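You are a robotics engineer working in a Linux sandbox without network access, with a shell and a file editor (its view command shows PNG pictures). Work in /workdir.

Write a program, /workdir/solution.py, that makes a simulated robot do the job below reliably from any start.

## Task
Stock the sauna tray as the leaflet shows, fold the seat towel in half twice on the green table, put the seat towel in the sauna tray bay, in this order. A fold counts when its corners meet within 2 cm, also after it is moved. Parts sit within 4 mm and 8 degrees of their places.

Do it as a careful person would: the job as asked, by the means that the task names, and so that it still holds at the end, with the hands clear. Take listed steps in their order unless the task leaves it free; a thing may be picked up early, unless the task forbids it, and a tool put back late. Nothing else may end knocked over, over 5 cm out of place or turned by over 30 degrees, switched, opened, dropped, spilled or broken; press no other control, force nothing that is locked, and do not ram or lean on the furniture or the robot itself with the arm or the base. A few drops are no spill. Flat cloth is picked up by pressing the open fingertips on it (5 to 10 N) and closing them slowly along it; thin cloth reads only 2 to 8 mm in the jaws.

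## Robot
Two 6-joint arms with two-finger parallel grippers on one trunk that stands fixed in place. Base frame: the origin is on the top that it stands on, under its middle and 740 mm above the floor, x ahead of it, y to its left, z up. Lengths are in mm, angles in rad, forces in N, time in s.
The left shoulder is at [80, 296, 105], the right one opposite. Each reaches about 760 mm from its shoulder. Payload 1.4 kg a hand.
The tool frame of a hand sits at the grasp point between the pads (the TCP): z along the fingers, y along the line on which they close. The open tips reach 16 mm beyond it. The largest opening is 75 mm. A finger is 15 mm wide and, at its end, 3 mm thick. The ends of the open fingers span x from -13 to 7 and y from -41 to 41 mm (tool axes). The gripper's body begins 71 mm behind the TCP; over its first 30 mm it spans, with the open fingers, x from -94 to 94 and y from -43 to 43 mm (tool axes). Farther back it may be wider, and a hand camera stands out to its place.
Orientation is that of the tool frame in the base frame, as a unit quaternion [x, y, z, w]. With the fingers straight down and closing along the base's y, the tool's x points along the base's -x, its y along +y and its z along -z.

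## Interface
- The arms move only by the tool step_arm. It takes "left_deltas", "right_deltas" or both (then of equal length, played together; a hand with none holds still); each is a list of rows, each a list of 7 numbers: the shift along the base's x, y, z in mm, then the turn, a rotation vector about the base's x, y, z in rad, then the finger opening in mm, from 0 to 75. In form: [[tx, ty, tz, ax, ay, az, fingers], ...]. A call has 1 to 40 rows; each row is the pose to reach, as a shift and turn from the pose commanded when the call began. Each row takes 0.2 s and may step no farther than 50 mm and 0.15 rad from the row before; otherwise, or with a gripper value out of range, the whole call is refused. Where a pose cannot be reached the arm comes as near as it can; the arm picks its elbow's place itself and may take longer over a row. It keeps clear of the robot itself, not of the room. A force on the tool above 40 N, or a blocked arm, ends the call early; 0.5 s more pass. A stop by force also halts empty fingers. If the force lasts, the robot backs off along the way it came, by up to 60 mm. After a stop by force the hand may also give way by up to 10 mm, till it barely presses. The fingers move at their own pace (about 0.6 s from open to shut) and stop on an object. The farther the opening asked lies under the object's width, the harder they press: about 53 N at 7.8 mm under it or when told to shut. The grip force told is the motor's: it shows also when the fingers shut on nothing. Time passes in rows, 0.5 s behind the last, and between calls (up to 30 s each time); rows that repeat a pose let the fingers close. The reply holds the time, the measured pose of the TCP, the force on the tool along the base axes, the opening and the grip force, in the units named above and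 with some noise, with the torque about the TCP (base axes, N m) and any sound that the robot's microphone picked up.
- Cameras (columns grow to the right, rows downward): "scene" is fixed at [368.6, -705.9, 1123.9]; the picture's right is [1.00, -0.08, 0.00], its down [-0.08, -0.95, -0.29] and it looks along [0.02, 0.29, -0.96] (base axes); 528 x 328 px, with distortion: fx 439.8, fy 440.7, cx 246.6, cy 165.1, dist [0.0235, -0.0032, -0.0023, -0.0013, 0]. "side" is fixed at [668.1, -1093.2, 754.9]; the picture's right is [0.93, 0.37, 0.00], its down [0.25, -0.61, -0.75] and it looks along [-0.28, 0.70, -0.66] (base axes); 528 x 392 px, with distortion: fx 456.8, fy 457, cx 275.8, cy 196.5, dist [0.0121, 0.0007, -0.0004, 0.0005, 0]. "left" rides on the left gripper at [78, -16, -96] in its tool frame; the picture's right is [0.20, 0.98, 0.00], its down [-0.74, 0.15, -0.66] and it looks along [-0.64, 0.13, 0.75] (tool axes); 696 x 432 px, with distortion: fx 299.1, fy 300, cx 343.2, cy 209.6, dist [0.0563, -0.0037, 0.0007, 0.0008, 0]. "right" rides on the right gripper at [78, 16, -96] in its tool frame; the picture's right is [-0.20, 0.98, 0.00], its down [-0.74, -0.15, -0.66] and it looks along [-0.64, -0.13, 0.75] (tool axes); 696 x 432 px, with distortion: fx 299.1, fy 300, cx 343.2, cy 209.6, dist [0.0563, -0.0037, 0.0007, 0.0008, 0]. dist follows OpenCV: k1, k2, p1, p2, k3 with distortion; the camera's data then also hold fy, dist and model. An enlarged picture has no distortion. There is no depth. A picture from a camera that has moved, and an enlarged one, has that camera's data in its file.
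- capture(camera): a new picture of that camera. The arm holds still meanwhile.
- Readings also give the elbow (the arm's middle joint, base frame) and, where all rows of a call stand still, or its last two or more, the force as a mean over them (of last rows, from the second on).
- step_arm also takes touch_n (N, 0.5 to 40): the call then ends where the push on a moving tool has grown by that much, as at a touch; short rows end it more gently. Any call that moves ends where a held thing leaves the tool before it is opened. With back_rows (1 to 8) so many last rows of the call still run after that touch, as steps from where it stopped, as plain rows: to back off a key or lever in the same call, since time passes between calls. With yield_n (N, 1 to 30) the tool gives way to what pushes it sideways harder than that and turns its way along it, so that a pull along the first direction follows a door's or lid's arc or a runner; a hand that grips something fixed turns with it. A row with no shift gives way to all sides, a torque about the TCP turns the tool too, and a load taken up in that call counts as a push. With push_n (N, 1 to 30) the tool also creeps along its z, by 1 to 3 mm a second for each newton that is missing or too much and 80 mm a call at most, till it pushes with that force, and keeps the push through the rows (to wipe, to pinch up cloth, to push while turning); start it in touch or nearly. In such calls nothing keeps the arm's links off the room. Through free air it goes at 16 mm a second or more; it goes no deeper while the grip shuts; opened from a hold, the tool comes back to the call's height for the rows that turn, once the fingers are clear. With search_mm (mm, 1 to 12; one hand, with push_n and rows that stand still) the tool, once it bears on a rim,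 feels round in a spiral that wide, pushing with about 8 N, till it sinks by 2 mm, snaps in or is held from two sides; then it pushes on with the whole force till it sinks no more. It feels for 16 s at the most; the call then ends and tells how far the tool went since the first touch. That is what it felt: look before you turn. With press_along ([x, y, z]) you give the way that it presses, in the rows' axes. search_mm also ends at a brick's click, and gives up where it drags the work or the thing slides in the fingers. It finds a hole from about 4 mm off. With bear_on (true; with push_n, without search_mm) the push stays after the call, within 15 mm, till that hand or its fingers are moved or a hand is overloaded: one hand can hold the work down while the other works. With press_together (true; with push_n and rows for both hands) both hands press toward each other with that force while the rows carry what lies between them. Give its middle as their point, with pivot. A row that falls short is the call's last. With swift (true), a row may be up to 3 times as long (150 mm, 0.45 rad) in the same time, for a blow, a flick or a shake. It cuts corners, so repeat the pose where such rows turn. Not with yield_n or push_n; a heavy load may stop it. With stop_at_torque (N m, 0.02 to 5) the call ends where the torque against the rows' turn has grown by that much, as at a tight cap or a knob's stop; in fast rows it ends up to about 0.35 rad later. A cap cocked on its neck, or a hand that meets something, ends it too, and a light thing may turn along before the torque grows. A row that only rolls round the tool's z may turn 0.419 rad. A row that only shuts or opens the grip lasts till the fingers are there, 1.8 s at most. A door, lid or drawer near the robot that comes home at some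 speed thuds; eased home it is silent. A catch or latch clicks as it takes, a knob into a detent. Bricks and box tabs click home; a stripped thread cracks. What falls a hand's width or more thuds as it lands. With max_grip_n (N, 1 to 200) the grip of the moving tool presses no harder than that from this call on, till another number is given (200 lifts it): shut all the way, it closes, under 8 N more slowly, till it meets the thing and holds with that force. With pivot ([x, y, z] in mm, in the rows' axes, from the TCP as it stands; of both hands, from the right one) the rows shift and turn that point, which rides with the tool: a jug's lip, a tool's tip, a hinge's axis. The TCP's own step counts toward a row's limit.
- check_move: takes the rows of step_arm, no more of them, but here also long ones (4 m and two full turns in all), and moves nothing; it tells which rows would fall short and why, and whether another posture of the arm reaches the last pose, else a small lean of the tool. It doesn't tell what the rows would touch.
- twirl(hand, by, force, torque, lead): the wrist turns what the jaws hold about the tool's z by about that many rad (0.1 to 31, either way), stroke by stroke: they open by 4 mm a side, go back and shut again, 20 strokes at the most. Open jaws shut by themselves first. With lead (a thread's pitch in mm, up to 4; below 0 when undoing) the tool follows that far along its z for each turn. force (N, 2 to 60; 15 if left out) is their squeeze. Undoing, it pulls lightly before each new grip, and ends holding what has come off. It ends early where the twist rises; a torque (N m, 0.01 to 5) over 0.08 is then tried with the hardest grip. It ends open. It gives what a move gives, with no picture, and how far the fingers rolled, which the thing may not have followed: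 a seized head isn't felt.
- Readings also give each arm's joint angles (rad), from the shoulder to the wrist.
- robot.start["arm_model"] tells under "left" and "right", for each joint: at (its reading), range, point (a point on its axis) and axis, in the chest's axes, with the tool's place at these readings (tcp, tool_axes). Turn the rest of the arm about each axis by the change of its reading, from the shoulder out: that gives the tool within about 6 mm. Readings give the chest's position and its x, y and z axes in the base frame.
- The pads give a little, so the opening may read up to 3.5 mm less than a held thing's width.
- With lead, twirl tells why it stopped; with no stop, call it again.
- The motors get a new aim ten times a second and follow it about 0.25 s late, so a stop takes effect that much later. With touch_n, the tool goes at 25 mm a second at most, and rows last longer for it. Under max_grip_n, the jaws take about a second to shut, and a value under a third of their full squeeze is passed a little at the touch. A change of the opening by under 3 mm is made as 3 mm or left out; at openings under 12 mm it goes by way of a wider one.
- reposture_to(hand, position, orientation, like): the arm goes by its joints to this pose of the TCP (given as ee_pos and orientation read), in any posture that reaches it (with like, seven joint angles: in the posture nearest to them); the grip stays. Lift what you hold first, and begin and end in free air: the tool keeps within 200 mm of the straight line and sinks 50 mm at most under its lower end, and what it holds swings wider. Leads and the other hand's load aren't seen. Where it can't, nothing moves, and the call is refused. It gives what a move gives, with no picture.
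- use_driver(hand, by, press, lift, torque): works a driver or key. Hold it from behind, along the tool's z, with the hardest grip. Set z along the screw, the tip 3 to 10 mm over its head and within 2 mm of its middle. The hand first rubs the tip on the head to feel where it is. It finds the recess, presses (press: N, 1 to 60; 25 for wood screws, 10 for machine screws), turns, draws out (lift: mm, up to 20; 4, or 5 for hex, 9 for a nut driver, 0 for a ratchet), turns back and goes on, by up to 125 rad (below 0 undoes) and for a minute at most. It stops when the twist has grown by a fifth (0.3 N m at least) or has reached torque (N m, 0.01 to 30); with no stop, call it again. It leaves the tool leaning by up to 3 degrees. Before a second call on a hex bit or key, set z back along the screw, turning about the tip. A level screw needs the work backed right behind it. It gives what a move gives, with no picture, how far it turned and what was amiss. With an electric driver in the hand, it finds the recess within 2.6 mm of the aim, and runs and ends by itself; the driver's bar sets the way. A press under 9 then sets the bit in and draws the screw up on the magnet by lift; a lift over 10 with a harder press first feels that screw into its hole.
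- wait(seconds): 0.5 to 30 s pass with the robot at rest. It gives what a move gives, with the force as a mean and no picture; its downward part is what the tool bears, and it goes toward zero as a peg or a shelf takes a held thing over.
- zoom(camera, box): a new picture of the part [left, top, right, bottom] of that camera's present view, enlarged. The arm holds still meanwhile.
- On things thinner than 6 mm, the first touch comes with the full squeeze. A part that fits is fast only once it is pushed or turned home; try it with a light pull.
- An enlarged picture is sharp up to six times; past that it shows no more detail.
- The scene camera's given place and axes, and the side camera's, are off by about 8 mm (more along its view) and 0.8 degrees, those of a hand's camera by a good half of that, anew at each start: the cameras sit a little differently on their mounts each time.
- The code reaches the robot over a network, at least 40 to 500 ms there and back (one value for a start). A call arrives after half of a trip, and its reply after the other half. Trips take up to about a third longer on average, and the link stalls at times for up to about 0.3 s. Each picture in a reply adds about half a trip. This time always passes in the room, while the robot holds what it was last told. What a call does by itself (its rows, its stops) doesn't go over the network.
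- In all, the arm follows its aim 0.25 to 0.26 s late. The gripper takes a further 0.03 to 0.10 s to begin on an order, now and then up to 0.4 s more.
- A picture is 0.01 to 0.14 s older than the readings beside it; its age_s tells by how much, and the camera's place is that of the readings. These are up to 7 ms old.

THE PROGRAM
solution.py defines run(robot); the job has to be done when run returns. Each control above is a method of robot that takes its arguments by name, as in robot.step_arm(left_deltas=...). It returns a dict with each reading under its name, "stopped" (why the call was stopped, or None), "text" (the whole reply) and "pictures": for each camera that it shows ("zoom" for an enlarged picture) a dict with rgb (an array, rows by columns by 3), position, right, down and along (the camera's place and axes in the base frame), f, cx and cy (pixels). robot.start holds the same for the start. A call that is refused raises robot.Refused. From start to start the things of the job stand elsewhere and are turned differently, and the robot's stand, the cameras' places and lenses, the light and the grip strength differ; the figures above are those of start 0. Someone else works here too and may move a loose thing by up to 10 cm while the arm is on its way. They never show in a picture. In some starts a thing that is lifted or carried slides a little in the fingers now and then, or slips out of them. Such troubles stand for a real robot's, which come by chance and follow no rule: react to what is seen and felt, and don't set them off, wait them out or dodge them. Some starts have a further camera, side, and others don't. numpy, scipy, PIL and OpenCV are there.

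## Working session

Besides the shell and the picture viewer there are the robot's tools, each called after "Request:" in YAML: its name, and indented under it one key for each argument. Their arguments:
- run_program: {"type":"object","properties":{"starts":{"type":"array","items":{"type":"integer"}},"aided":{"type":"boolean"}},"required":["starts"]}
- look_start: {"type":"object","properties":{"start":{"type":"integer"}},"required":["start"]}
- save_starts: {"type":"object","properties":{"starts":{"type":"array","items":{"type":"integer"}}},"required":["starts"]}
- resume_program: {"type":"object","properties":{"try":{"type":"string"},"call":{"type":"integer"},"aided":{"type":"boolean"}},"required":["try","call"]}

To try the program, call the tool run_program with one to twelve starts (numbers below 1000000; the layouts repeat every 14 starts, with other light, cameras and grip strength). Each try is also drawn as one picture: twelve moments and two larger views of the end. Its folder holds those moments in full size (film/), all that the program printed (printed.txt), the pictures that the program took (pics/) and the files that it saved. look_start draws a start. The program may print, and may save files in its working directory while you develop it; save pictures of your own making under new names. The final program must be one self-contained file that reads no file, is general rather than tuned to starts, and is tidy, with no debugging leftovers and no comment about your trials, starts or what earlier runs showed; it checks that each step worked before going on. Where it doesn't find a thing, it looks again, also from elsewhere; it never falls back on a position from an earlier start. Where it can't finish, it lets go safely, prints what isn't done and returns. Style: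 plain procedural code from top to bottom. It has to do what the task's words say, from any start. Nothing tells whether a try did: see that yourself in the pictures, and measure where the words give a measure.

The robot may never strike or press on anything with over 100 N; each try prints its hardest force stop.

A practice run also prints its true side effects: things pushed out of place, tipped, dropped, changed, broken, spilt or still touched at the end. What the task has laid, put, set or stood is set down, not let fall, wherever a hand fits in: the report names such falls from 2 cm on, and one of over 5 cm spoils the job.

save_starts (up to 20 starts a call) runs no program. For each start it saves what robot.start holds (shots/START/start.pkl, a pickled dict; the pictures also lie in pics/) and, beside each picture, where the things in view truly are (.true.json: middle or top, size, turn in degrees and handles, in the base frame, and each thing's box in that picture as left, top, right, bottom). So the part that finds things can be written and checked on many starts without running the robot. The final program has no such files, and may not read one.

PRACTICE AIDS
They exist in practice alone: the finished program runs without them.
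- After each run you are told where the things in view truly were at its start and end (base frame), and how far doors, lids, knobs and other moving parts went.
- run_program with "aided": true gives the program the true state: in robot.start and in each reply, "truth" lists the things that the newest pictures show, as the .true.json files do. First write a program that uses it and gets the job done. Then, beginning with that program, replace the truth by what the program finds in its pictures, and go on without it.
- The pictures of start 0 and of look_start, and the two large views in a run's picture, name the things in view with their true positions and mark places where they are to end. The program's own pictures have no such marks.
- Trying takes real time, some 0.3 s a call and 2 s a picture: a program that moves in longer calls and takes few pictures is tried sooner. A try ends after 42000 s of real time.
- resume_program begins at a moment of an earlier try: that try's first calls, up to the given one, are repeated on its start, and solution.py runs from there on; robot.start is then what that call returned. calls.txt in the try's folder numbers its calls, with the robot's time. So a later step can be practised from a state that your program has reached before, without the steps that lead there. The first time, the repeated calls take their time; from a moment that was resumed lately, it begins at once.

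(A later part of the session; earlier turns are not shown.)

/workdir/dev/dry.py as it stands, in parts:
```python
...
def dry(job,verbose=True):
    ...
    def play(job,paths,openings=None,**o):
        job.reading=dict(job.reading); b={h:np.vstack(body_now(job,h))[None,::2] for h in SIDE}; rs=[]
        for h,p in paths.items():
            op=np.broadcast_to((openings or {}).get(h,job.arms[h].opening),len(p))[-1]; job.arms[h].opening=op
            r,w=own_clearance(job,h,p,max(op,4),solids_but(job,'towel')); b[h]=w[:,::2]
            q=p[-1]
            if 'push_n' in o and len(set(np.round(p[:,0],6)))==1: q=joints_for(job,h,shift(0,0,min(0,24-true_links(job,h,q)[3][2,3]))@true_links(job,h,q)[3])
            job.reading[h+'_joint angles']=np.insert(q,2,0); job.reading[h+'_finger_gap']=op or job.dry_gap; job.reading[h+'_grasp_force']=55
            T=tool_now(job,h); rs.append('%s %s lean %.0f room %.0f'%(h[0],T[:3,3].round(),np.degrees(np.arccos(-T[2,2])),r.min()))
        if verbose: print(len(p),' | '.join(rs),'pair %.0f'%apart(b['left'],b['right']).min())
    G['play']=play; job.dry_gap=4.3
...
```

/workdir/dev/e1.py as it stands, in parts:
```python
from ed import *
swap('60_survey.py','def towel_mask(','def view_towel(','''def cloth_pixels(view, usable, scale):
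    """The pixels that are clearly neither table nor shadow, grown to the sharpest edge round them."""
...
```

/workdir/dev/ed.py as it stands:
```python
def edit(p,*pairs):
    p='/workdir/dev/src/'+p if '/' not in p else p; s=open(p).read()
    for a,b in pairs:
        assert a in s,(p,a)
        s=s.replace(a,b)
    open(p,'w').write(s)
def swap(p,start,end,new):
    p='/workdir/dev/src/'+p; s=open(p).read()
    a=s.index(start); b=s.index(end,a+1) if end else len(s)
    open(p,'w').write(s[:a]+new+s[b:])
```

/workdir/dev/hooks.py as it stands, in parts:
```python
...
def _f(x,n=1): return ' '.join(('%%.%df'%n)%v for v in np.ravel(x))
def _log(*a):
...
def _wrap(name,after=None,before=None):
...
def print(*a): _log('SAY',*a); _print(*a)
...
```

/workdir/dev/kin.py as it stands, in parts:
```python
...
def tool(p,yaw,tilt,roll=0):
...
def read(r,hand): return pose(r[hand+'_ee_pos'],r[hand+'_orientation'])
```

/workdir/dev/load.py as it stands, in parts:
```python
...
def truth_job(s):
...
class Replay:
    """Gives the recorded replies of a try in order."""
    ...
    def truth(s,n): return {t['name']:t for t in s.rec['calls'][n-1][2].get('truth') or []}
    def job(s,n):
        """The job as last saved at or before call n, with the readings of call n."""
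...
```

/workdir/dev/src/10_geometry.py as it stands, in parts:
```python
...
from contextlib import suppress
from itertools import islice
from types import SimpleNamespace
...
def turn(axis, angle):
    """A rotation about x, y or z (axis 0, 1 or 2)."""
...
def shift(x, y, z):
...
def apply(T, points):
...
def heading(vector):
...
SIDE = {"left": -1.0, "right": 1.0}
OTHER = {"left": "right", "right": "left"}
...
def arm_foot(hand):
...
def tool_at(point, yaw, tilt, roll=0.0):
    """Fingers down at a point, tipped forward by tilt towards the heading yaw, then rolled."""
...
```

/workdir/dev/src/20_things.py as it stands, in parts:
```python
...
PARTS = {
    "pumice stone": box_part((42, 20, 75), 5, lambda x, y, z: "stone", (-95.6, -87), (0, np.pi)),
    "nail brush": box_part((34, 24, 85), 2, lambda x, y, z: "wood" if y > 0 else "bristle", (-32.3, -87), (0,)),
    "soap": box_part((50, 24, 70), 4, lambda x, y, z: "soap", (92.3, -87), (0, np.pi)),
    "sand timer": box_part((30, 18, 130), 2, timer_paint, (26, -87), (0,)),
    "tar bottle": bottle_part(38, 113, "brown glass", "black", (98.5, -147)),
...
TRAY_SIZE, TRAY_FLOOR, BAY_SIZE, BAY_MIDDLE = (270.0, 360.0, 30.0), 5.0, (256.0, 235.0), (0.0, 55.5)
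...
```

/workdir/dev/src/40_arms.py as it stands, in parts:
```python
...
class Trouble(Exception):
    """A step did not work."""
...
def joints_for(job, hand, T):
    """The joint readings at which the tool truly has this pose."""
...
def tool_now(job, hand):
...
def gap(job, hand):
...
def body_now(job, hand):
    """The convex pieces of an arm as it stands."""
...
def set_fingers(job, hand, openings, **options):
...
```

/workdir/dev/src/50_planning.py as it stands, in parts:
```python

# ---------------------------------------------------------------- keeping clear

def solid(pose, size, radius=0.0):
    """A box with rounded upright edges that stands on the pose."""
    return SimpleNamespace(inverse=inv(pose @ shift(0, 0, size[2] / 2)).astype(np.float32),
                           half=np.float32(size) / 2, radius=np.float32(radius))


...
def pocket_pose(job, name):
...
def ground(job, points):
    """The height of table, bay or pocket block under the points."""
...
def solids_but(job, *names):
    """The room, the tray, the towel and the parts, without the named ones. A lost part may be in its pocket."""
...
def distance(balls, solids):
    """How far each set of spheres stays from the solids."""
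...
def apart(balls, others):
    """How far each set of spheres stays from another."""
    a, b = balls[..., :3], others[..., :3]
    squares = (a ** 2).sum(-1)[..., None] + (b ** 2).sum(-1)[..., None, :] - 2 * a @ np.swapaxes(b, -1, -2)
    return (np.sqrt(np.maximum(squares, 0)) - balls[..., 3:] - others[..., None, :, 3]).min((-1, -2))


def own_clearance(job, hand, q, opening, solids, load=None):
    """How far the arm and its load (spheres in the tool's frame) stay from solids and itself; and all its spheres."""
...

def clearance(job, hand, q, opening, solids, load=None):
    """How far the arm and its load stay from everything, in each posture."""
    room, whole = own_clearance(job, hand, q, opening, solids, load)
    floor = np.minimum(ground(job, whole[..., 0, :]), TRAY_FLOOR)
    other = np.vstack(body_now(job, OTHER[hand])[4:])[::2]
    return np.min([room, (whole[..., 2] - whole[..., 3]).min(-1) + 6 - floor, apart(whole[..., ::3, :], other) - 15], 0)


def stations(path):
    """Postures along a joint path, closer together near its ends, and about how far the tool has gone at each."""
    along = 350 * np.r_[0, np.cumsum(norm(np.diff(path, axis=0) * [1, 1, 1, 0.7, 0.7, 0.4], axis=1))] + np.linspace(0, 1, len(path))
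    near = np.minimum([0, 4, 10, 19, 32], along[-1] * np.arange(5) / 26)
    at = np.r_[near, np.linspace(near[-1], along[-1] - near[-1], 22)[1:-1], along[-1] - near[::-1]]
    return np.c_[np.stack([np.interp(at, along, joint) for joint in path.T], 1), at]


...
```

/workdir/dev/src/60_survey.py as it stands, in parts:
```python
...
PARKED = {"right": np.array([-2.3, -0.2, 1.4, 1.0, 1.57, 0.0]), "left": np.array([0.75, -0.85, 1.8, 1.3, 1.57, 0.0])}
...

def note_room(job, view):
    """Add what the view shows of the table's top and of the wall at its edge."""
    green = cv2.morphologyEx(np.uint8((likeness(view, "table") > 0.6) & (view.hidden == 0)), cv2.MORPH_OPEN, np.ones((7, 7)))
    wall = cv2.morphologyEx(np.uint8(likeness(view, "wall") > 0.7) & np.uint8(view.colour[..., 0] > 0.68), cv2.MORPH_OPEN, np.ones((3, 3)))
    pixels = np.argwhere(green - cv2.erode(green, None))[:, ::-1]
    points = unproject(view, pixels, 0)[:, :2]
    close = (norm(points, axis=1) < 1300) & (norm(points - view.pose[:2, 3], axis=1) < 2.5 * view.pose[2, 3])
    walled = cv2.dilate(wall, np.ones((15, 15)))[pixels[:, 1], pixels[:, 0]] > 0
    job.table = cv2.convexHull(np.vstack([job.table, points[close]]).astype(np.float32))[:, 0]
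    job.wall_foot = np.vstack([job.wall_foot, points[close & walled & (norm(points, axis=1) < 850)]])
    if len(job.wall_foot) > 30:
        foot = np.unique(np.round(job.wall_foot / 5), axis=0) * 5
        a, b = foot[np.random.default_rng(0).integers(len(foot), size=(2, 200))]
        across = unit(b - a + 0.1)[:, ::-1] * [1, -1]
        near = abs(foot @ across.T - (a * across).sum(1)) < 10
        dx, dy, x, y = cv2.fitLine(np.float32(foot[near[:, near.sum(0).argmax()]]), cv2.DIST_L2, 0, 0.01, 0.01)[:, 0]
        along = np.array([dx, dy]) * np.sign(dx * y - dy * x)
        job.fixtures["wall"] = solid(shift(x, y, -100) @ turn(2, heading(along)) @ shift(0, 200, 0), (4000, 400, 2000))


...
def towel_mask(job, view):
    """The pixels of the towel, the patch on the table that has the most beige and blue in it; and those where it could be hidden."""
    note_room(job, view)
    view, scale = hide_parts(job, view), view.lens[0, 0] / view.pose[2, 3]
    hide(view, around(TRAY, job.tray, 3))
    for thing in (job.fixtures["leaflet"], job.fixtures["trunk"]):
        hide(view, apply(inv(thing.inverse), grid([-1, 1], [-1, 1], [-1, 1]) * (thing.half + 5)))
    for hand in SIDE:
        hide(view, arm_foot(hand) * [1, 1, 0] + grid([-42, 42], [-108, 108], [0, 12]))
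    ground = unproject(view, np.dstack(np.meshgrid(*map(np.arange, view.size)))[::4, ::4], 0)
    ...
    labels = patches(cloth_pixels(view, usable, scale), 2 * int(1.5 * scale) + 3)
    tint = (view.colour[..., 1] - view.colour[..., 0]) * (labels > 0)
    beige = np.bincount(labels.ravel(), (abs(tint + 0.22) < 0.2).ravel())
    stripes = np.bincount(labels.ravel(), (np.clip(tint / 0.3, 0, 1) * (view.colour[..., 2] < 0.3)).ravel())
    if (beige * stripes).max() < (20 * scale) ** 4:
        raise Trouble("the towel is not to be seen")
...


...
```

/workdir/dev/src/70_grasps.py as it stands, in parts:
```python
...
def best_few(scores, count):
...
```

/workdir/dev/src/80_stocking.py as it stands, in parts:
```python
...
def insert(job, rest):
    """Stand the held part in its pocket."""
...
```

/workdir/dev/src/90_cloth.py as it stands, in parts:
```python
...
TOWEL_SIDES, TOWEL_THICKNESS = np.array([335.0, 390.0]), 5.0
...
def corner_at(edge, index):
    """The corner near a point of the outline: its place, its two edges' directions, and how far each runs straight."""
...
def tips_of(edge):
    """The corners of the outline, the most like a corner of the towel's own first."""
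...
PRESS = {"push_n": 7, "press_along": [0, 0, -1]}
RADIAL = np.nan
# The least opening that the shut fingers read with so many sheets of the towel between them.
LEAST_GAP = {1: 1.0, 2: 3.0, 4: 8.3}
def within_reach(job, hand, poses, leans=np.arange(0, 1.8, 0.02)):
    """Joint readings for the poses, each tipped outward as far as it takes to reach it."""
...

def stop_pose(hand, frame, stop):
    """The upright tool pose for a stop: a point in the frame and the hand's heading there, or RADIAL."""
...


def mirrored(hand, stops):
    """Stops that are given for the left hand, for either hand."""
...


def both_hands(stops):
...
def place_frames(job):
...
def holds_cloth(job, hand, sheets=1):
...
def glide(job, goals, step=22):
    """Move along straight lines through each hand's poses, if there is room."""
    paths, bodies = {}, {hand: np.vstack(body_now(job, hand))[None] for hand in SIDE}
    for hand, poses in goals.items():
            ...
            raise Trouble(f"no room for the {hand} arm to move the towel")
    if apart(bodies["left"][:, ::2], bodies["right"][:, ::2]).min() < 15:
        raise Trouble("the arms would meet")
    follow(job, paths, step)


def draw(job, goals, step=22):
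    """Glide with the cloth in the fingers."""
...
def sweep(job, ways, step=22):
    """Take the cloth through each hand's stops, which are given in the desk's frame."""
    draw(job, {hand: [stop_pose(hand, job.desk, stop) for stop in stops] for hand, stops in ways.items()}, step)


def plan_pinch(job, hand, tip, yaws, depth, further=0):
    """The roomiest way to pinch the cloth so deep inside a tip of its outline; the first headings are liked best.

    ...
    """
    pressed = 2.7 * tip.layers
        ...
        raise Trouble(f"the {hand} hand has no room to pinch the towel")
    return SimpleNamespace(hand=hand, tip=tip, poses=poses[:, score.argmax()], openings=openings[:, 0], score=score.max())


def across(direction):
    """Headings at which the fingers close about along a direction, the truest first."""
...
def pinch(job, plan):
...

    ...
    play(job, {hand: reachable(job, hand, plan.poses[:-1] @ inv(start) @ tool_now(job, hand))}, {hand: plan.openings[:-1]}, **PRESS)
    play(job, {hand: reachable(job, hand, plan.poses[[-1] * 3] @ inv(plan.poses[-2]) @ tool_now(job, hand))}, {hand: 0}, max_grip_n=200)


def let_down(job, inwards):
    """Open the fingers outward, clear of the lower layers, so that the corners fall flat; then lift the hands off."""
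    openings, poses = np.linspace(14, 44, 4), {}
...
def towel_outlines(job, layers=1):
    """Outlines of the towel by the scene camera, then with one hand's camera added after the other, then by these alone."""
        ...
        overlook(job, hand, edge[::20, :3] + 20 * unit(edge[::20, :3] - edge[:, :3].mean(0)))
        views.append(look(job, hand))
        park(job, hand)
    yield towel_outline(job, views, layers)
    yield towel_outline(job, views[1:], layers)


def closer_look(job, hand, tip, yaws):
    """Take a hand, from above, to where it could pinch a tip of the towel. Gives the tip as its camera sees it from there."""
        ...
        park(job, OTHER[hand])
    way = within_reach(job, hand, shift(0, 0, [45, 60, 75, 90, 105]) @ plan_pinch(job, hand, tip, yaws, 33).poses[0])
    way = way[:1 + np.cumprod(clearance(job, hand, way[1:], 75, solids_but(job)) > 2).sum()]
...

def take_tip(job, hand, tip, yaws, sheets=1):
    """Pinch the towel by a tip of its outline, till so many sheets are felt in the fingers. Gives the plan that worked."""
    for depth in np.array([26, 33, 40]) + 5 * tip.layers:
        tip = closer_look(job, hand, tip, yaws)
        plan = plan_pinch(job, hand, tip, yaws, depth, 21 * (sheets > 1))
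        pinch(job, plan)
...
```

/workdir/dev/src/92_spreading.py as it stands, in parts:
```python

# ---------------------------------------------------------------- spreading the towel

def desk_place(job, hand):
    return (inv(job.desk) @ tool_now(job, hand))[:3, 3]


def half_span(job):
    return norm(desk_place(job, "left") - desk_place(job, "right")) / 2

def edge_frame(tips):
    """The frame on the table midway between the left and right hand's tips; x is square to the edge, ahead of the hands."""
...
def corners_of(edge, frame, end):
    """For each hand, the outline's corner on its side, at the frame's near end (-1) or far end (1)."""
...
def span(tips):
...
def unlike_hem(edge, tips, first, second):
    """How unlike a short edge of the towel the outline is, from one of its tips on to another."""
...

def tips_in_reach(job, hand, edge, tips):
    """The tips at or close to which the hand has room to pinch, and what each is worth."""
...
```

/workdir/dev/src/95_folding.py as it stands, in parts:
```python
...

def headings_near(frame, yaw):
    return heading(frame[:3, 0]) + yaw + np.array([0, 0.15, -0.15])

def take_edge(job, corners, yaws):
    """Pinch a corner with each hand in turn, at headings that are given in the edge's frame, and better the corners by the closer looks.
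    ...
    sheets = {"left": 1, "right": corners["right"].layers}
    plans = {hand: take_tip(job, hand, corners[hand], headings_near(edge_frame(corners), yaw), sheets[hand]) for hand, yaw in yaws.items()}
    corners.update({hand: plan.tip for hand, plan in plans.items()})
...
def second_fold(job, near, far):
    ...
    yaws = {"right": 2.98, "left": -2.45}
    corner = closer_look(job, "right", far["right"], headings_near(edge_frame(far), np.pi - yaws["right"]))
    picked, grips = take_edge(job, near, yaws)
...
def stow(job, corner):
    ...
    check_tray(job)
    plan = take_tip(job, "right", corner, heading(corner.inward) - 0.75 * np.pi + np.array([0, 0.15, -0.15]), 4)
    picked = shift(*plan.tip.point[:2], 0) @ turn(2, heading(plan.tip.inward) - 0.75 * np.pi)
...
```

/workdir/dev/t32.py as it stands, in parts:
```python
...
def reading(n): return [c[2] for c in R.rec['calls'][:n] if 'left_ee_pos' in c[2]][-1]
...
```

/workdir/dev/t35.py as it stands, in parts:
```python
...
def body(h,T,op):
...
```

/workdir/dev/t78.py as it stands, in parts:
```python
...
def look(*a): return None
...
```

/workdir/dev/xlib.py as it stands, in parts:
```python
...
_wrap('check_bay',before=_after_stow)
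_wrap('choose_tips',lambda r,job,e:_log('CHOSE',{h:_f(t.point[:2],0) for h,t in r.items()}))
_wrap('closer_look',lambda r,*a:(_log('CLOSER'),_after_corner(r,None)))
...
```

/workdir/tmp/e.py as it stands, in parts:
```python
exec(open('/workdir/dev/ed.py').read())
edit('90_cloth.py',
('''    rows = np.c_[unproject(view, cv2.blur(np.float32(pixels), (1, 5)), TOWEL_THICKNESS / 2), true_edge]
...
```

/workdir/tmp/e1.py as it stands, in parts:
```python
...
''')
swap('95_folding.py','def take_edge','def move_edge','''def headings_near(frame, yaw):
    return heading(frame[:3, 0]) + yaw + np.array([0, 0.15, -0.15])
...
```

View /workdir/tmp/m.png

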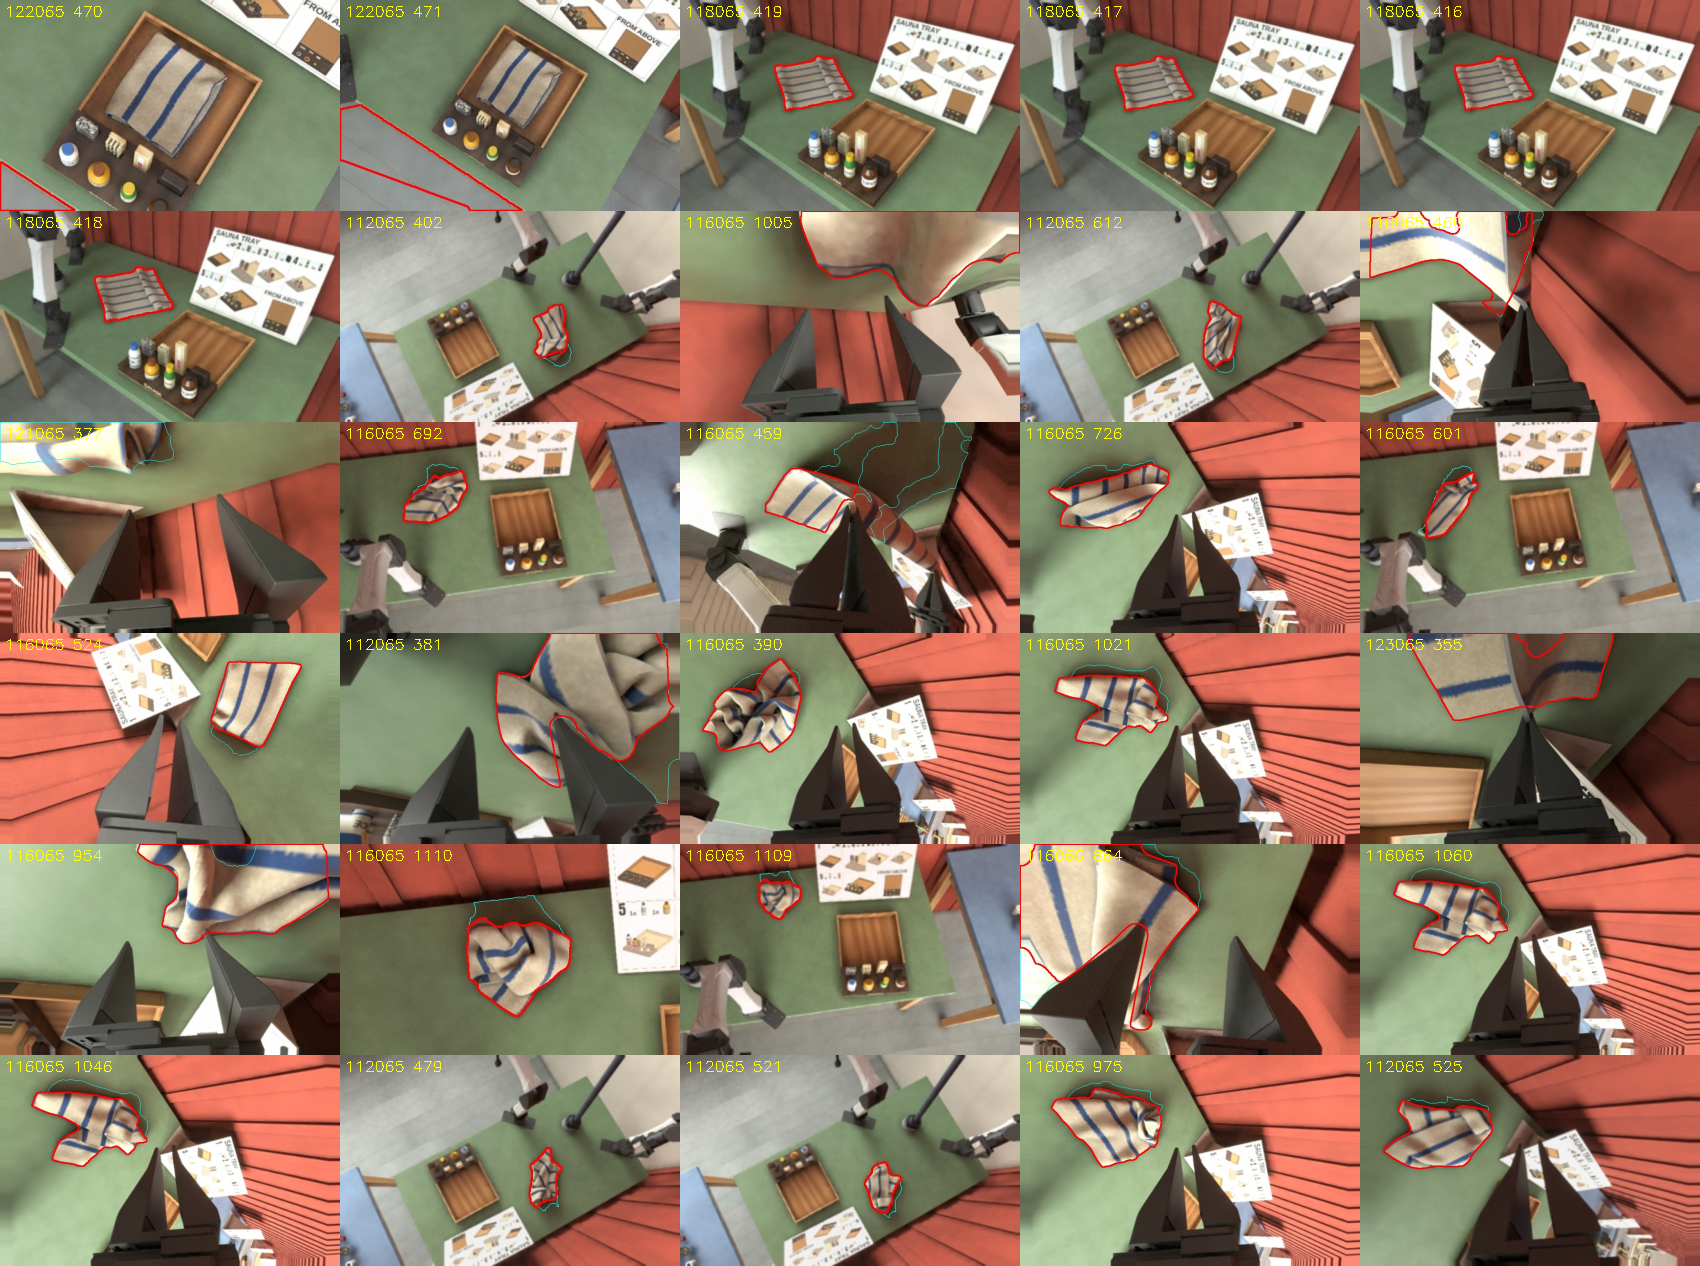

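```bash
cd /workdir && cat > dev/t84.py <<'E'
from load import *
T=inv(shift(375,-191,0)@turn(2,-np.pi/4)); ims=[];labs=[]
def over(job): return (abs(apply(T,np.c_[job.table,0*job.table[:,0]])[:,:2])-[640,340]).max()
for f in sorted(glob.glob('/workdir/runs/06[35]_*/rec.pkl')):
    R=Replay(f.split('/')[-2]); last=0; prev=0
    for k in R.rec['states']:
        j=SimpleNamespace(**pickle.loads(R.rec['states'][k]))
        if hasattr(j,'table'):
            o=over(j)
            if o>last+15:
                print(f[14:26],k,round(o),[n for n in R.looks if prev<n<=k[0]][-6:]); last=o
        prev=k[0]
E
cd dev && python t84.py
```

```text
063_start112 (10, 'calibrate') 39 [6, 7, 8, 9, 10]
063_start113 (10, 'calibrate') 28 [6, 7, 8, 9, 10]
063_start116 (59, 'VIEW') 31 [46, 48, 50, 53, 55, 57]
063_start119 (10, 'calibrate') 20 [6, 7, 8, 9, 10]
063_start120 (11, 'calibrate') 44 [7, 8, 9, 10, 11]
063_start122 (10, 'calibrate') 27 [6, 7, 8, 9, 10]
063_start122 (59, 'VIEW') 46 [46, 48, 50, 53, 55, 57]
063_start123 (10, 'calibrate') 25 [6, 7, 8, 9, 10]
063_start123 (57, 'VIEW') 50 [44, 46, 48, 51, 53, 55]
063_start124 (11, 'calibrate') 30 [7, 8, 9, 10, 11]
065_start112 (8, 'find_parts') 39 [6, 7, 8]
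065_start116 (55, 'stock') 17 [45, 47, 49, 51, 53, 55]
065_start116 (383, 'place_frames') 36 [365, 367, 370, 372, 374, 377]
065_start117 (81, 'stock') 20 [71, 73, 75, 77, 79, 81]
065_start118 (9, 'find_parts') 27 [7, 8, 9]
065_start118 (392, 'pinch') 83 [392]
065_start120 (9, 'find_parts') 44 [7, 8, 9]
065_start121 (9, 'find_parts') 30 [7, 8, 9]
065_start122 (8, 'find_parts') 27 [6, 7, 8]
065_start122 (288, 'place_frames') 48 [271, 273, 276, 278, 280, 283]
065_start122 (368, 'let_down') 190 [354, 361, 362, 364, 365, 368]
065_start123 (8, 'find_parts') 25 [6, 7, 8]
065_start123 (275, 'place_frames') 49 [256, 258, 261, 263, 265, 268]
065_start123 (338, 'pinch') 131 [338]
065_start123 (358, 'let_down') 180 [344, 351, 352, 354, 355, 358]
```

```bash
cd /workdir && cat > dev/e2.py <<'E'
from ed import *
edit('60_survey.py',('''    note_room(job, view)
    view, scale = hide_parts''','''    view, scale = hide_parts'''),
('''    tint = (view.colour[..., 1] - view.colour[..., 0]) * (labels > 0)
    beige = np.bincount(labels.ravel(), (abs(tint + 0.22) < 0.2).ravel())
    stripes = np.bincount(labels.ravel(), (np.clip(tint / 0.3, 0, 1) * (view.colour[..., 2] < 0.3)).ravel())
''','''    red, blue, light = view.colour[labels > 0].T
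    beige = np.bincount(labels[labels > 0], (abs(red - blue - 0.22) < 0.2) | (light > 0.45), 1)
    stripes = np.bincount(labels[labels > 0], np.clip((blue - red) / 0.3, 0, 1) * ((light < 0.3) | (blue - red > 0.25)), 1)
'''))
edit('90_cloth.py',('''        views.append(look(job, hand))
''','''        views.append(look(job, hand))
        note_room(job, views[-1])
'''))
E
cat > dev/t85.py <<'E'
from load import *
for f in ('065_start112','065_start122','065_start123','065_start116'):
    R=Replay(f); C=R.rec['calls']; k=0
    for i,(name,kw,r) in enumerate(C):
        if kw.get('max_grip_n')==200:
            h=[h for h in SIDE if h+'_deltas' in kw][0]; k+=1
            if k>9: break
            nxt=[(c[2],h+'_deltas' in c[1]) for c in C[i+1:i+40] if c[0]=='step_arm']
            print(f[-3:],i+1,h[0],'dt %.1f'%(r['t']-C[i-1][2]['t']),'%.1f/%.0f'%(r[h+'_finger_gap'],r[h+'_grasp_force']),'->',' '.join('%s%.1f/%.0f'%('*'*m,x[h+'_finger_gap'],x[h+'_grasp_force']) for x,m in nxt[:2]+[x for x in nxt[2:] if x[1]][:3]))
print(C[491][2]['text'])
E
cd dev && python e2.py && python t85.py
```

```text
112 365 l dt 1.2 0.0/41 -> *39.5/0 *39.8/0 *74.8/0 *74.8/0 *57.8/0
112 376 l dt 1.3 6.4/23 -> 6.4/23 6.4/23 *6.1/21 *6.1/21 *40.1/0
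112 387 r dt 1.2 4.0/53 -> *3.8/53 *3.8/53 *3.8/53 *3.8/53 *3.8/53
112 416 l dt 1.2 5.0/9 -> 5.0/9 5.0/9 *39.8/0 *39.8/0 *39.8/0
112 427 r dt 1.3 4.1/53 -> 4.1/53 4.1/52 *4.0/53 *4.0/52 *4.0/53
112 455 l dt 1.3 4.8/9 -> 4.7/8 4.7/8 *39.5/0 *39.6/0 *39.6/0
112 465 r dt 1.3 4.2/20 -> 4.2/20 4.2/20 *3.5/16 *3.5/17 *3.4/17
112 494 l dt 1.2 4.3/12 -> 4.3/12 4.3/12 *4.0/11 *4.0/10 *3.8/10
112 507 r dt 1.7 10.7/53 -> *40.0/0 *40.1/0 *40.1/0 *40.1/0 *14.2/0
122 306 l dt 1.2 4.2/12 -> 4.2/12 4.2/11 *4.0/10 *4.0/10 *4.0/10
122 316 r dt 1.2 2.5/51 -> *2.5/51 *2.5/50 *2.5/51 *2.5/51 *2.5/51
122 343 l dt 1.1 3.0/14 -> 3.0/14 3.0/14 *3.0/14 *3.0/13 *3.0/13
122 353 r dt 1.1 4.2/7 -> *2.5/51 *2.5/51 *2.5/51 *2.5/51 *2.5/51
122 389 r dt 1.2 6.5/41 -> 6.2/39 6.2/40 *40.0/0 *40.2/0 *40.2/0
122 398 l dt 1.7 4.5/52 -> *40.0/0 *40.2/0 *40.2/0 *75.0/0 *75.0/0
122 422 r dt 1.2 7.8/20 -> 7.8/20 7.8/19 *7.2/17 *7.2/17 *7.2/18
122 431 l dt 1.7 4.5/50 -> *4.5/51 *4.5/51 *4.2/51 *4.2/51 *4.2/51
122 458 r dt 1.2 10.8/46 -> *10.5/45 *10.2/44 *10.2/44 *10.2/45 *10.2/44
123 295 l dt 1.3 4.6/12 -> 4.6/13 4.6/12 *3.9/8 *3.9/8 *3.9/8
123 305 r dt 1.3 3.9/8 -> *3.7/7 *3.7/6 *3.7/6 *3.7/6 *3.7/6
123 333 l dt 1.3 2.5/52 -> 2.5/51 2.5/52 *2.5/52 *2.5/52 *2.3/52
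123 343 r dt 1.3 4.4/10 -> *3.7/6 *3.7/6 *3.7/6 *2.3/52 *2.3/52
123 378 r dt 1.4 6.7/41 -> 6.7/40 6.7/41 *6.2/38 *6.0/38 *6.0/38
123 388 l dt 1.3 4.6/52 -> *4.4/52 *4.1/52 *4.1/52 *4.1/53 *4.1/52
123 416 r dt 1.9 12.9/49 -> *12.2/46 *11.3/42 *11.0/40 *11.0/40 *11.0/40
116 401 l dt 1.2 2.7/50 -> 2.7/50 2.7/50 *2.7/49 *2.7/50 *2.7/50
116 412 r dt 1.2 4.3/5 -> *2.3/50 *2.3/50 *2.3/50 *2.3/50 *2.3/50
116 440 l dt 1.2 3.5/10 -> 3.5/10 3.5/10 *3.1/9 *3.1/9 *3.1/9
116 451 r dt 1.2 2.7/51 -> *2.3/50 *2.3/50 *2.3/50 *2.3/50 *2.3/50
116 492 r dt 1.2 8.6/15 -> 8.6/15 8.6/15 *8.2/12 *7.8/12 *7.8/12
116 502 l dt 1.1 7.4/18 -> *7.0/15 *4.7/50 *4.7/50 *4.7/50 *4.7/50
116 544 l dt 1.2 0.0/39 -> *39.8/0 *39.8/0 *74.9/0 *74.9/0 *57.7/0
116 555 l dt 1.2 0.0/36 -> *39.8/0 *39.8/0 *74.9/0 *74.9/0 *64.7/0
116 567 l dt 1.2 4.3/15 -> 4.3/15 4.3/15 *3.1/10 *3.1/10 *3.1/10
t: 801.6
left_ee_pos: [166.4, 202.9, 285.0]
left_orientation: [0.325, 0.842, -0.158, 0.4]
left_force: [0.0, 0.1, 1.0]
left_mean force: [0.47, 0.32, 0.66]
left_torque: [-0.01, 0.02, 0.02]
left_finger_gap: 43.7
left_grasp_force: 0.0
left_joint angles: [0.717, -0.853, 0.0, 1.801, 1.304, 1.55, -0.009]
left_elbow: [-74.9, 417.9, 279.0]
right_ee_pos: [175.2, -110.9, 28.4]
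right_orientation: [0.925, -0.324, 0.059, -0.187]
right_force: [-0.7, -1.9, 2.9]
right_mean force: [-0.81, -2.04, 3.34]
right_torque: [0.03, 0.0, 0.02]
right_finger_gap: 8.6
right_grasp_force: 15.0
right_joint angles: [1.319, -0.431, 0.0, 2.621, 0.583, 1.719, -1.175]
right_elbow: [37.8, -388.0, 344.9]
right joints allow a turn about the tool's z of: [3.665, -0.873]
chest position: [0.0, 0.0, 105.1]
chest axes: [[1.0, 0.0, 0.0], [0.0, 1.0, 0.0], [0.0, 0.0, 1.0]]
```

```bash
cd /workdir && cat dev/t78.py && cat > dev/e3.py <<'E'
from ed import *
swap('50_planning.py','def clearance(','def stations(','''def clearance(job, hand, q, opening, solids, load=None):
    """How far the arm and its load stay from everything, in each posture."""
    other, rooms = np.vstack(body_now(job, OTHER[hand])[4:]), []
    for block in np.array_split(q.reshape(-1, 6), q.size // 3000 + 1):
        room, whole = own_clearance(job, hand, block, opening, solids, load)
        floor = np.minimum(ground(job, whole[:, 0]), TRAY_FLOOR)
        bulk = whole[:, (whole[:1, :, 3] > 14).any(0) | (np.arange(whole.shape[1]) % 7 == 0)]
        rooms.append(np.min([room, (whole[..., 2] - whole[..., 3]).min(-1) + 6 - floor, apart(bulk, other) - ARM_GAP], 0))
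    return np.concatenate(rooms).reshape(q.shape[:-1])


''')
edit('50_planning.py',('''keeping clear

''','''keeping clear

# The robot lets its arms come no closer to each other than this.
ARM_GAP = 17


'''),
('''    a, b = balls[..., :3], others[..., :3]
''','''    balls, others = np.float32(balls), np.float32(others)
    a, b = balls[..., :3], others[..., :3]
'''))
edit('90_cloth.py',('''RADIAL = np.nan
''',''),
('''    if apart(bodies["left"][:, ::2], bodies["right"][:, ::2]).min() < 15:
''','''    between = apart(bodies["left"], bodies["right"])
    if between.min() < min(ARM_GAP, between[0]) - 2:
'''),
('''    draw(job, {hand: [stop_pose(hand, job.desk, stop) for stop in stops] for hand, stops in ways.items()}, step)''',
 '''    draw(job, {hand: job.desk @ tool_at(stops[:, :3], stops[:, 3], 0) for hand, stops in ways.items()}, step)'''),
('''each hand's stops, which are given in the desk's frame."""''','''each hand's stops: x, y, z and heading in the desk's frame."""'''),
('def plan_pinch(job, hand, tip, yaws, depth, further=0):\n    """The roomiest way to pinch the cloth so deep inside a tip of its outline; the first headings are liked best.',
 'def plan_pinches(job, hand, tip, yaws, depth, further=0):\n    """Ways to pinch the cloth so deep inside a tip of its outline, the best first; the first headings are liked best.'),
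('''    return SimpleNamespace(hand=hand, tip=tip, poses=poses[:, score.argmax()], openings=openings[:, 0], score=score.max())
''','''    order = best_few(score, len(score))
    return [SimpleNamespace(hand=hand, tip=tip, yaw=yaws[int(rank[i])], poses=poses[:, i], openings=openings[:, 0], score=score[i])
            for i in order[np.sort(np.unique(rank[order], return_index=True)[1])]]
'''),
('plan_pinch(job, hand, tip, yaws, 33).poses','plan_pinches(job, hand, tip, yaws, 33)[0].poses'),
('plan_pinch(job, hand, tip, yaws, depth, 21 * (sheets > 1))','plan_pinches(job, hand, tip, yaws, depth, 21 * (sheets > 1))[0]'),
('''{hand: 0}, max_grip_n=200)
''','''{hand: 0}, max_grip_n=200)
    if job.reading[hand + "_grasp_force"] < 32:
        for force in (40, 200):
            set_fingers(job, hand, [0], max_grip_n=force)
'''))
swap('90_cloth.py','def stop_pose(','def mirrored(','')
swap('92_spreading.py','def tips_in_reach(',None,'''def hoist_costs(job, places):
    """The ways to lift the towel from each hand's place to where it hangs, in steps at which the hands may roll.

    Gives each hand's poses by step and roll, and what the best way on costs by step and both hands' rolls.
    """
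    flat = {hand: complex(*apply(inv(job.desk), place[None])[0, :2]) for hand, place in places.items()}
    middle, share = np.mean(list(flat.values())) + 1e-6, np.clip(np.arange(-2, 13) / 12, 0, 1)
    poses, own, bodies = {}, dict.fromkeys(SIDE, np.zeros((1, 1))), {hand: np.vstack(body_now(job, hand))[None, None] for hand in SIDE}
    for hand, place in places.items():
        offset = flat[hand] - middle
        way = middle + share * (HANG_X - middle) + offset * (-SIDE[hand] * 1j * min(abs(offset), 125) / offset) ** share
        points = apply(job.desk, np.c_[way.real, way.imag, np.linspace(place[2] + 35, HANG_Z, len(share))])[:, None]
        yaws = heading(points - arm_foot(hand)) + ROLLS
        poses[hand] = tool_at(points, yaws, 0)
        room, bodies[hand] = own_clearance(job, hand, within_reach(job, hand, poses[hand]), 5, solids_but(job))
        astray = yaws - heading(job.desk[:3, 0]) + SIDE[hand] * HANG_YAW
        own[hand] = np.maximum(12 - room, 0) ** 2 + astray ** 2 * (0.1 + 100 * (share[:, None] == 1))
    between = np.array([apart(left[:, None], right) for left, right in zip(*(np.broadcast_to(body, (len(share), *body.shape[1:])) for body in bodies.values()))])
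    costs = own["left"][:, :, None] + own["right"][:, None] + np.maximum(ARM_GAP + 16 - between, 0) ** 2
    for step in reversed(range(len(share) - 1)):
        costs[step] += cv2.erode(costs[step + 1], None)
    return poses, costs


def nearest_roll(poses, tool):
    return (poses[0, :, :3, 1] @ tool[:3, 1]).argmax()


def hoist(job, hands):
    """Lift the towel till it hangs from the hands, which roll on the way so as to keep apart."""
    poses, costs = hoist_costs(job, {hand: tool_now(job, hand)[:3, 3] for hand in hands})
    rolls = [[nearest_roll(poses[hand], tool_now(job, hand)) if hand in hands else 0 for hand in SIDE]]
    cells = np.argwhere(costs[0] >= 0)
    for cost in costs[1:]:
        rolls.append(cells[np.where(abs(cells - rolls[-1]).max(1) < 2, cost.ravel(), np.inf).argmin()])
    draw(job, {hand: poses[hand][np.arange(len(costs)), roll] for hand, roll in zip(SIDE, np.transpose(rolls)) if hand in hands}, 30)


def pinches_in_reach(job, hand, edge, tips):
    """For each tip at or close to which the hand has room to pinch: the tip, what it is worth, and the ways to pinch it."""
    for tip in tips:
        for aside in (0, 14, -14, 24, -24):
            with suppress(Trouble):
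                spot = corner_at(edge, (tip.index + aside) % len(edge))
                plans = plan_pinches(job, hand, spot, across(spot.inward), 31)
                if plans[0].score > 0:
                    yield tip, 0.3 * tip.merit - 0.02 * abs(aside) + job.rng.uniform(0, 0.3), plans
                    break


def best_together(job, lefts, rights):
    """The score of the best two of these pinches from which the hands can lift the towel, and the two."""
    poses, costs = hoist_costs(job, {plan.hand: plan.poses[-1, :3, 3] for plan in (lefts[0], rights[0])})
    rolls, bodies = [], []
    for hand, plans in zip(SIDE, (lefts, rights)):
        rolls.append([nearest_roll(poses[hand], plan.poses[-1]) for plan in plans])
        tools = shift(0, 0, [0, 60 * (hand == "right")]) @ [plan.poses[[-1, 0]] for plan in plans]
        bodies.append(own_clearance(job, hand, joints_for(job, hand, tools), 40, [])[1].reshape(len(plans), -1, 4))
    cost = costs[0][np.ix_(*rolls)] + 3 * np.maximum(ARM_GAP + 16 - apart(bodies[0][:, None], bodies[1]), 0) ** 2
    scores = 0.07 * np.add.outer([plan.score for plan in lefts], [plan.score for plan in rights]) - cost / 200
    i, j = np.unravel_index(scores.argmax(), scores.shape)
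    return scores[i, j], [lefts[i], rights[j]]


def choose_pinches(job, edge):
    """A pinch for each hand, most likely at the two ends of a short edge; or for one hand if no two can be made."""
    found, pairs = tips_of(edge), []
    options = {hand: list(pinches_in_reach(job, hand, edge, found[:8])) for hand in SIDE}
    choices = [(merit + 0.07 * plans[0].score - 5, plans[:1]) for hand in SIDE for _, merit, plans in options[hand]]
    for (left, left_merit, lefts), (right, right_merit, rights) in product(*options.values()):
        tips = {"left": lefts[0].tip, "right": rights[0].tip}
        askew = np.arccos(edge_frame(tips)[:3, 0] @ job.desk[:3, 0])
        unlike = min(unlike_hem(edge, found, left, right), unlike_hem(edge, found, right, left))
        if span(tips) > 170 and askew < 2:
            pairs.append((left_merit + right_merit - 0.2 * askew - unlike, lefts, rights))
    for merit, lefts, rights in sorted(pairs, key=lambda pair: -pair[0])[:8]:
        score, plans = best_together(job, lefts, rights)
        choices.append((merit + score, plans))
    if not choices:
        raise Trouble("the towel lies out of reach")
    return max(choices, key=lambda choice: choice[0])[1]


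def stretch(job):
    """Part the hands till the cloth that hangs from them holds them back. Gives half their distance."""
    lags = []
    while half_span(job) < 250 and (len(lags) < 2 or lags[-1] < 7):
        wanted = half_span(job) + 14
        sweep(job, both_hands([(HANG_X, wanted, HANG_Z, HANG_YAW)]), 8)
        lags.append(wanted - half_span(job))
    sweep(job, both_hands([(HANG_X, half_span(job) - sum(lags[-2:]) - 6, HANG_Z, HANG_YAW)]))
    return half_span(job)


def lay_out(job, hands):
    """Let the towel hang from the hands, and draw it away from the robot so that its lower part trails on the table.

    The length for which there is no room goes into a pleat, and the held edge comes to lie flat beyond that.
    """
    hoist(job, hands)
    half = stretch(job) if len(hands) == 2 else 0
    stops = [(x, half, z, HANG_YAW) for x, z in [(HANG_X, 385), (190, 335), (275, 285), (285, 200), (220, 90), (235, 50), (290, 34)]]
    sweep(job, {hand: mirrored(hand, stops) for hand in hands})
    let_down(job, {hand: job.desk[:3, :3] @ [-1, SIDE[hand], 0] for hand in hands})


def free_hands(job, lifted=45):
    """Lay out what the hands have lifted of the towel so high, with one hand if both can't; let go, and park the arms."""
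    hands = sorted((hand for hand in SIDE if tool_now(job, hand)[2, 3] > lifted), key=lambda hand: gap(job, hand))
    for count in (2, 1, 0, 0):
        hands = [hand for hand in hands if holds_cloth(job, hand)][:count]
        for step, hand in product((release, park), SIDE):
            job.arms[hand].sheets = 1
            if hand not in hands:
                with suppress(Trouble):
                    step(job, hand)
        if hands:
            with suppress(Trouble):
                lay_out(job, hands)


def spread(job):
    """Lay the towel out till a short edge lies straight, with both its corners flat, towards the robot. Gives the corners."""
    for attempt in range(7):
        for edge in islice(towel_outlines(job), 2):
            corners = corners_of(edge, job.desk, -1)
            hem = inv(job.desk) @ edge_frame(corners)
            if (attempt and all(corner.square and corner.runs.min() > 50 for corner in corners.values())
                    and abs(span(corners) - TOWEL_SIDES[0]) < 18 and hem[0, 0] > 0.9 and hem[0, 3] < 160):
                return corners
        try:
            plans = choose_pinches(job, edge)
            for plan in plans:
                take_tip(job, plan.hand, plan.tip, plan.yaw)
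            lay_out(job, [plan.hand for plan in plans])
        except Trouble as trouble:
            print(f"Trying again: {trouble}.")
            free_hands(job, 0)
    raise Trouble("the towel would not lie flat")
''')
edit('92_spreading.py',('''spreading the towel

''','''spreading the towel

# Where over the desk the towel hangs, the left hand's heading there, and the rolls that a hand may take on the way.
HANG_X, HANG_Z, HANG_YAW = 60, 410, -1.05
ROLLS = np.linspace(-1.9, 1.9, 13)


'''))
edit('10_geometry.py',('import islice','import islice, product'))
edit('90_cloth.py',('def closer_look(job, hand, tip, yaws):','def closer_look(job, hand, tip, yaw):'),
('plan_pinches(job, hand, tip, yaws, 33)[0]','plan_pinches(job, hand, tip, yaw + YAW_PLAY, 33)[0]'),
('def take_tip(job, hand, tip, yaws, sheets=1):','def take_tip(job, hand, tip, yaw, sheets=1):'),
('tip = closer_look(job, hand, tip, yaws)','tip = closer_look(job, hand, tip, yaw)'),
('plan = plan_pinches(job, hand, tip, yaws, depth','plan = plan_pinches(job, hand, tip, yaw + YAW_PLAY, depth'),
('''# The least opening''','''YAW_PLAY = np.array([0, 0.15, -0.15, 0.3, -0.3])
# The least opening'''))
swap('95_folding.py','def headings_near(','def take_edge(','')
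edit('95_folding.py',('headings_near(edge_frame(corners), yaw)','heading(edge_frame(corners)[:3, 0]) + yaw'),
('headings_near(edge_frame(far), np.pi - yaws["right"])','heading(edge_frame(far)[:3, 0]) + np.pi - yaws["right"]'),
(' + np.array([0, 0.15, -0.15]), 4)',', 4)'))
edit('/workdir/dev/xlib.py',("_wrap('choose_tips',lambda r,job,e:_log('CHOSE',{h:_f(t.point[:2],0) for h,t in r.items()}))","_wrap('choose_pinches',lambda r,job,e:_log('CHOSE',{p.hand:_f(p.tip.point[:2],0) for p in r}))"))
E
cd dev && python e3.py && python names.py
```

```text
exec(open('/workdir/dev/dry.py').read())
def stretch(job):
    sweep(job, both_hands([(60, min(half_span(job), 125), 410, -1.05)]));sweep(job, both_hands([(60, 155, 410, -1.05)])); return 155
def look(*a): return None
for s in map(int,sys.argv[1:]):
    job=truth_job(s); dry(job,len(sys.argv)==2); job.towel=None; job.poses={n:pocket_pose(job,n) for n in PARTS}
    for h in SIDE: job.arms[h].sheets=1; job.reading[h+'_joint angles']=np.insert(PARKED[h],2,0)
    place_frames(job); C=np.array(job.truth['seat towel']['own_corners'])*[1,1,0]+[0,0,5]; u=unit(C[3]-C[2])
    tips={h:SimpleNamespace(point=c,inward=turn(2,a)[:3,:3]@u,layers=1,square=True,index=0) for h,c,a in (('left',C[3],np.pi+0.3),('right',C[2],-0.15))}
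    try:
        out=[]
        for h,t in tips.items():
            towel_outline=lambda *a:np.array([[*t.point,1]]); farthest=lambda *a:t
            p=take_tip(job,h,t,across(t.inward)); out.append('%s %.1f'%(h,p.score))
        lay_out(job,tips); print(s,'ok',out)
    except Trouble as e: print(s,e,out,C[2:,:2].ravel())
unused ['run'] twice [] lines 2392
```

```bash
cd /workdir && cat > dev/t78.py <<'E'
exec(open('/workdir/dev/dry.py').read())
R=Replay('065_start122'); E=[e for e in R.rec['events'] if e[0]=='outline'][1][2]; C0=np.array(R.truth([n for n in R.looks if n<297][-1])['seat towel']['own_corners'])
def stretch(job): sweep(job, both_hands([(60, half_span(job)+10, 410, -1.05)])); sweep(job, both_hands([(60, 155, 410, -1.05)])); return 155
def look(*a): return None
rng=np.random.default_rng(1); jit=float(sys.argv[1])
for s in map(int,sys.argv[2:]):
    job=truth_job(s); dry(job,len(sys.argv)==3); job.towel=None; job.poses={n:pocket_pose(job,n) for n in PARTS}; job.pair=99; job.room=99
    for h in SIDE: job.arms[h].sheets=1; job.reading[h+'_joint angles']=np.insert(PARKED[h],2,0)
    place_frames(job); C=np.array(job.truth['seat towel']['own_corners'])
    a,b=(X[:,0]+1j*X[:,1] for X in (C0,C)); rot=np.angle(((b-b.mean())*np.conj(a-a.mean())).sum()); d=jit*np.exp(1j*rng.uniform(0,6.3))
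    T=shift(b.mean().real+d.real,b.mean().imag+d.imag,0)@turn(2,rot)@shift(-a.mean().real,-a.mean().imag,0); edge=np.c_[apply(T,E[:,:3]),E[:,3]]; C=apply(T,C0)
    towel_outline=lambda *a:edge; t0=time.time(); out=''
    try:
        plans=choose_pinches(job,edge); out=' '.join('%s %s #%d/%.0f yaw %.0f sc %.1f'%(p.hand[0],p.tip.point[:2].round(),norm(C-p.tip.point,axis=1).argmin(),norm(C-p.tip.point,axis=1).min(),np.degrees(np.angle(np.exp(1j*p.yaw))),p.score) for p in plans)+' %.1fs'%(time.time()-t0)
        for p in plans: take_tip(job,p.hand,p.tip,p.yaw)
        lay_out(job,[p.hand for p in plans]); print(s,'ok',out,'pair %.0f room %.0f'%(job.pair,job.room))
    except Trouble as e: print(s,e,out)
E
cd dev && python - <<'E'
from ed import *
edit('/workdir/dev/dry.py',("[None,::2] for h","[None] for h"),("b[h]=w[:,::2]","b[h]=w; job.room=min(getattr(job,'room',99),r.min())"),("        if verbose:","        job.pair=min(getattr(job,'pair',99),apart(b['left'],b['right']).min())\n        if verbose:"))
E
python t78.py 0 0 1 2 3 4 5 6 7 8 9 10 11 12 13
```

```text
0 ok l [364. -68.] #3/3 yaw -55 sc 3.7 r [ 158. -225.] #2/32 yaw -19 sc 3.4 1.3s pair 33 room 15
1 ok l [330. -25.] #3/3 yaw -24 sc 5.3 r [ 208. -270.] #2/8 yaw -31 sc 6.0 1.3s pair 36 room 16
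2 ok l [276.  20.] #3/3 yaw -8 sc 5.3 r [ 226. -249.] #2/8 yaw -15 sc 6.0 1.2s pair 33 room 16
3 ok l [382. -35.] #3/3 yaw -41 sc 4.5 r [ 195. -236.] #2/8 yaw -47 sc 6.0 1.2s pair 33 room 16
4 ok l [323.  31.] #3/3 yaw -14 sc 5.3 r [ 245. -232.] #2/8 yaw -21 sc 6.0 1.1s pair 36 room 32
5 ok l [355.  11.] #3/3 yaw -24 sc 5.3 r [ 236. -236.] #2/8 yaw -30 sc 6.0 1.2s pair 34 room 16
6 ok l [333.  28.] #3/3 yaw -23 sc 5.3 r [ 213. -219.] #2/8 yaw -30 sc 6.0 1.2s pair 34 room 26
7 ok l [400. -48.] #3/3 yaw -32 sc 3.7 r [ 245. -274.] #2/8 yaw -39 sc 6.0 1.1s pair 43 room 16
8 ok l [304.  28.] #3/3 yaw -15 sc 5.3 r [ 223. -234.] #2/8 yaw -22 sc 6.0 1.1s pair 33 room -8
9 ok l [374.  20.] #3/3 yaw -23 sc 5.3 r [ 257. -228.] #2/8 yaw -30 sc 6.0 1.3s pair 34 room -4
10 ok l [370. -18.] #3/3 yaw -43 sc 4.5 r [ 176. -212.] #2/8 yaw -49 sc 6.0 1.2s pair 36 room 11
11 ok l [368.  -2.] #3/3 yaw -24 sc 5.3 r [ 248. -249.] #2/8 yaw -30 sc 6.0 1.2s pair 35 room 16
12 ok l [336. -28.] #3/3 yaw -25 sc 5.3 r [ 212. -272.] #2/8 yaw -31 sc 6.0 1.3s pair 34 room 14
13 ok l [330. -26.] #3/3 yaw -23 sc 5.3 r [ 212. -273.] #2/8 yaw -30 sc 6.0 1.3s pair 35 room 16
```

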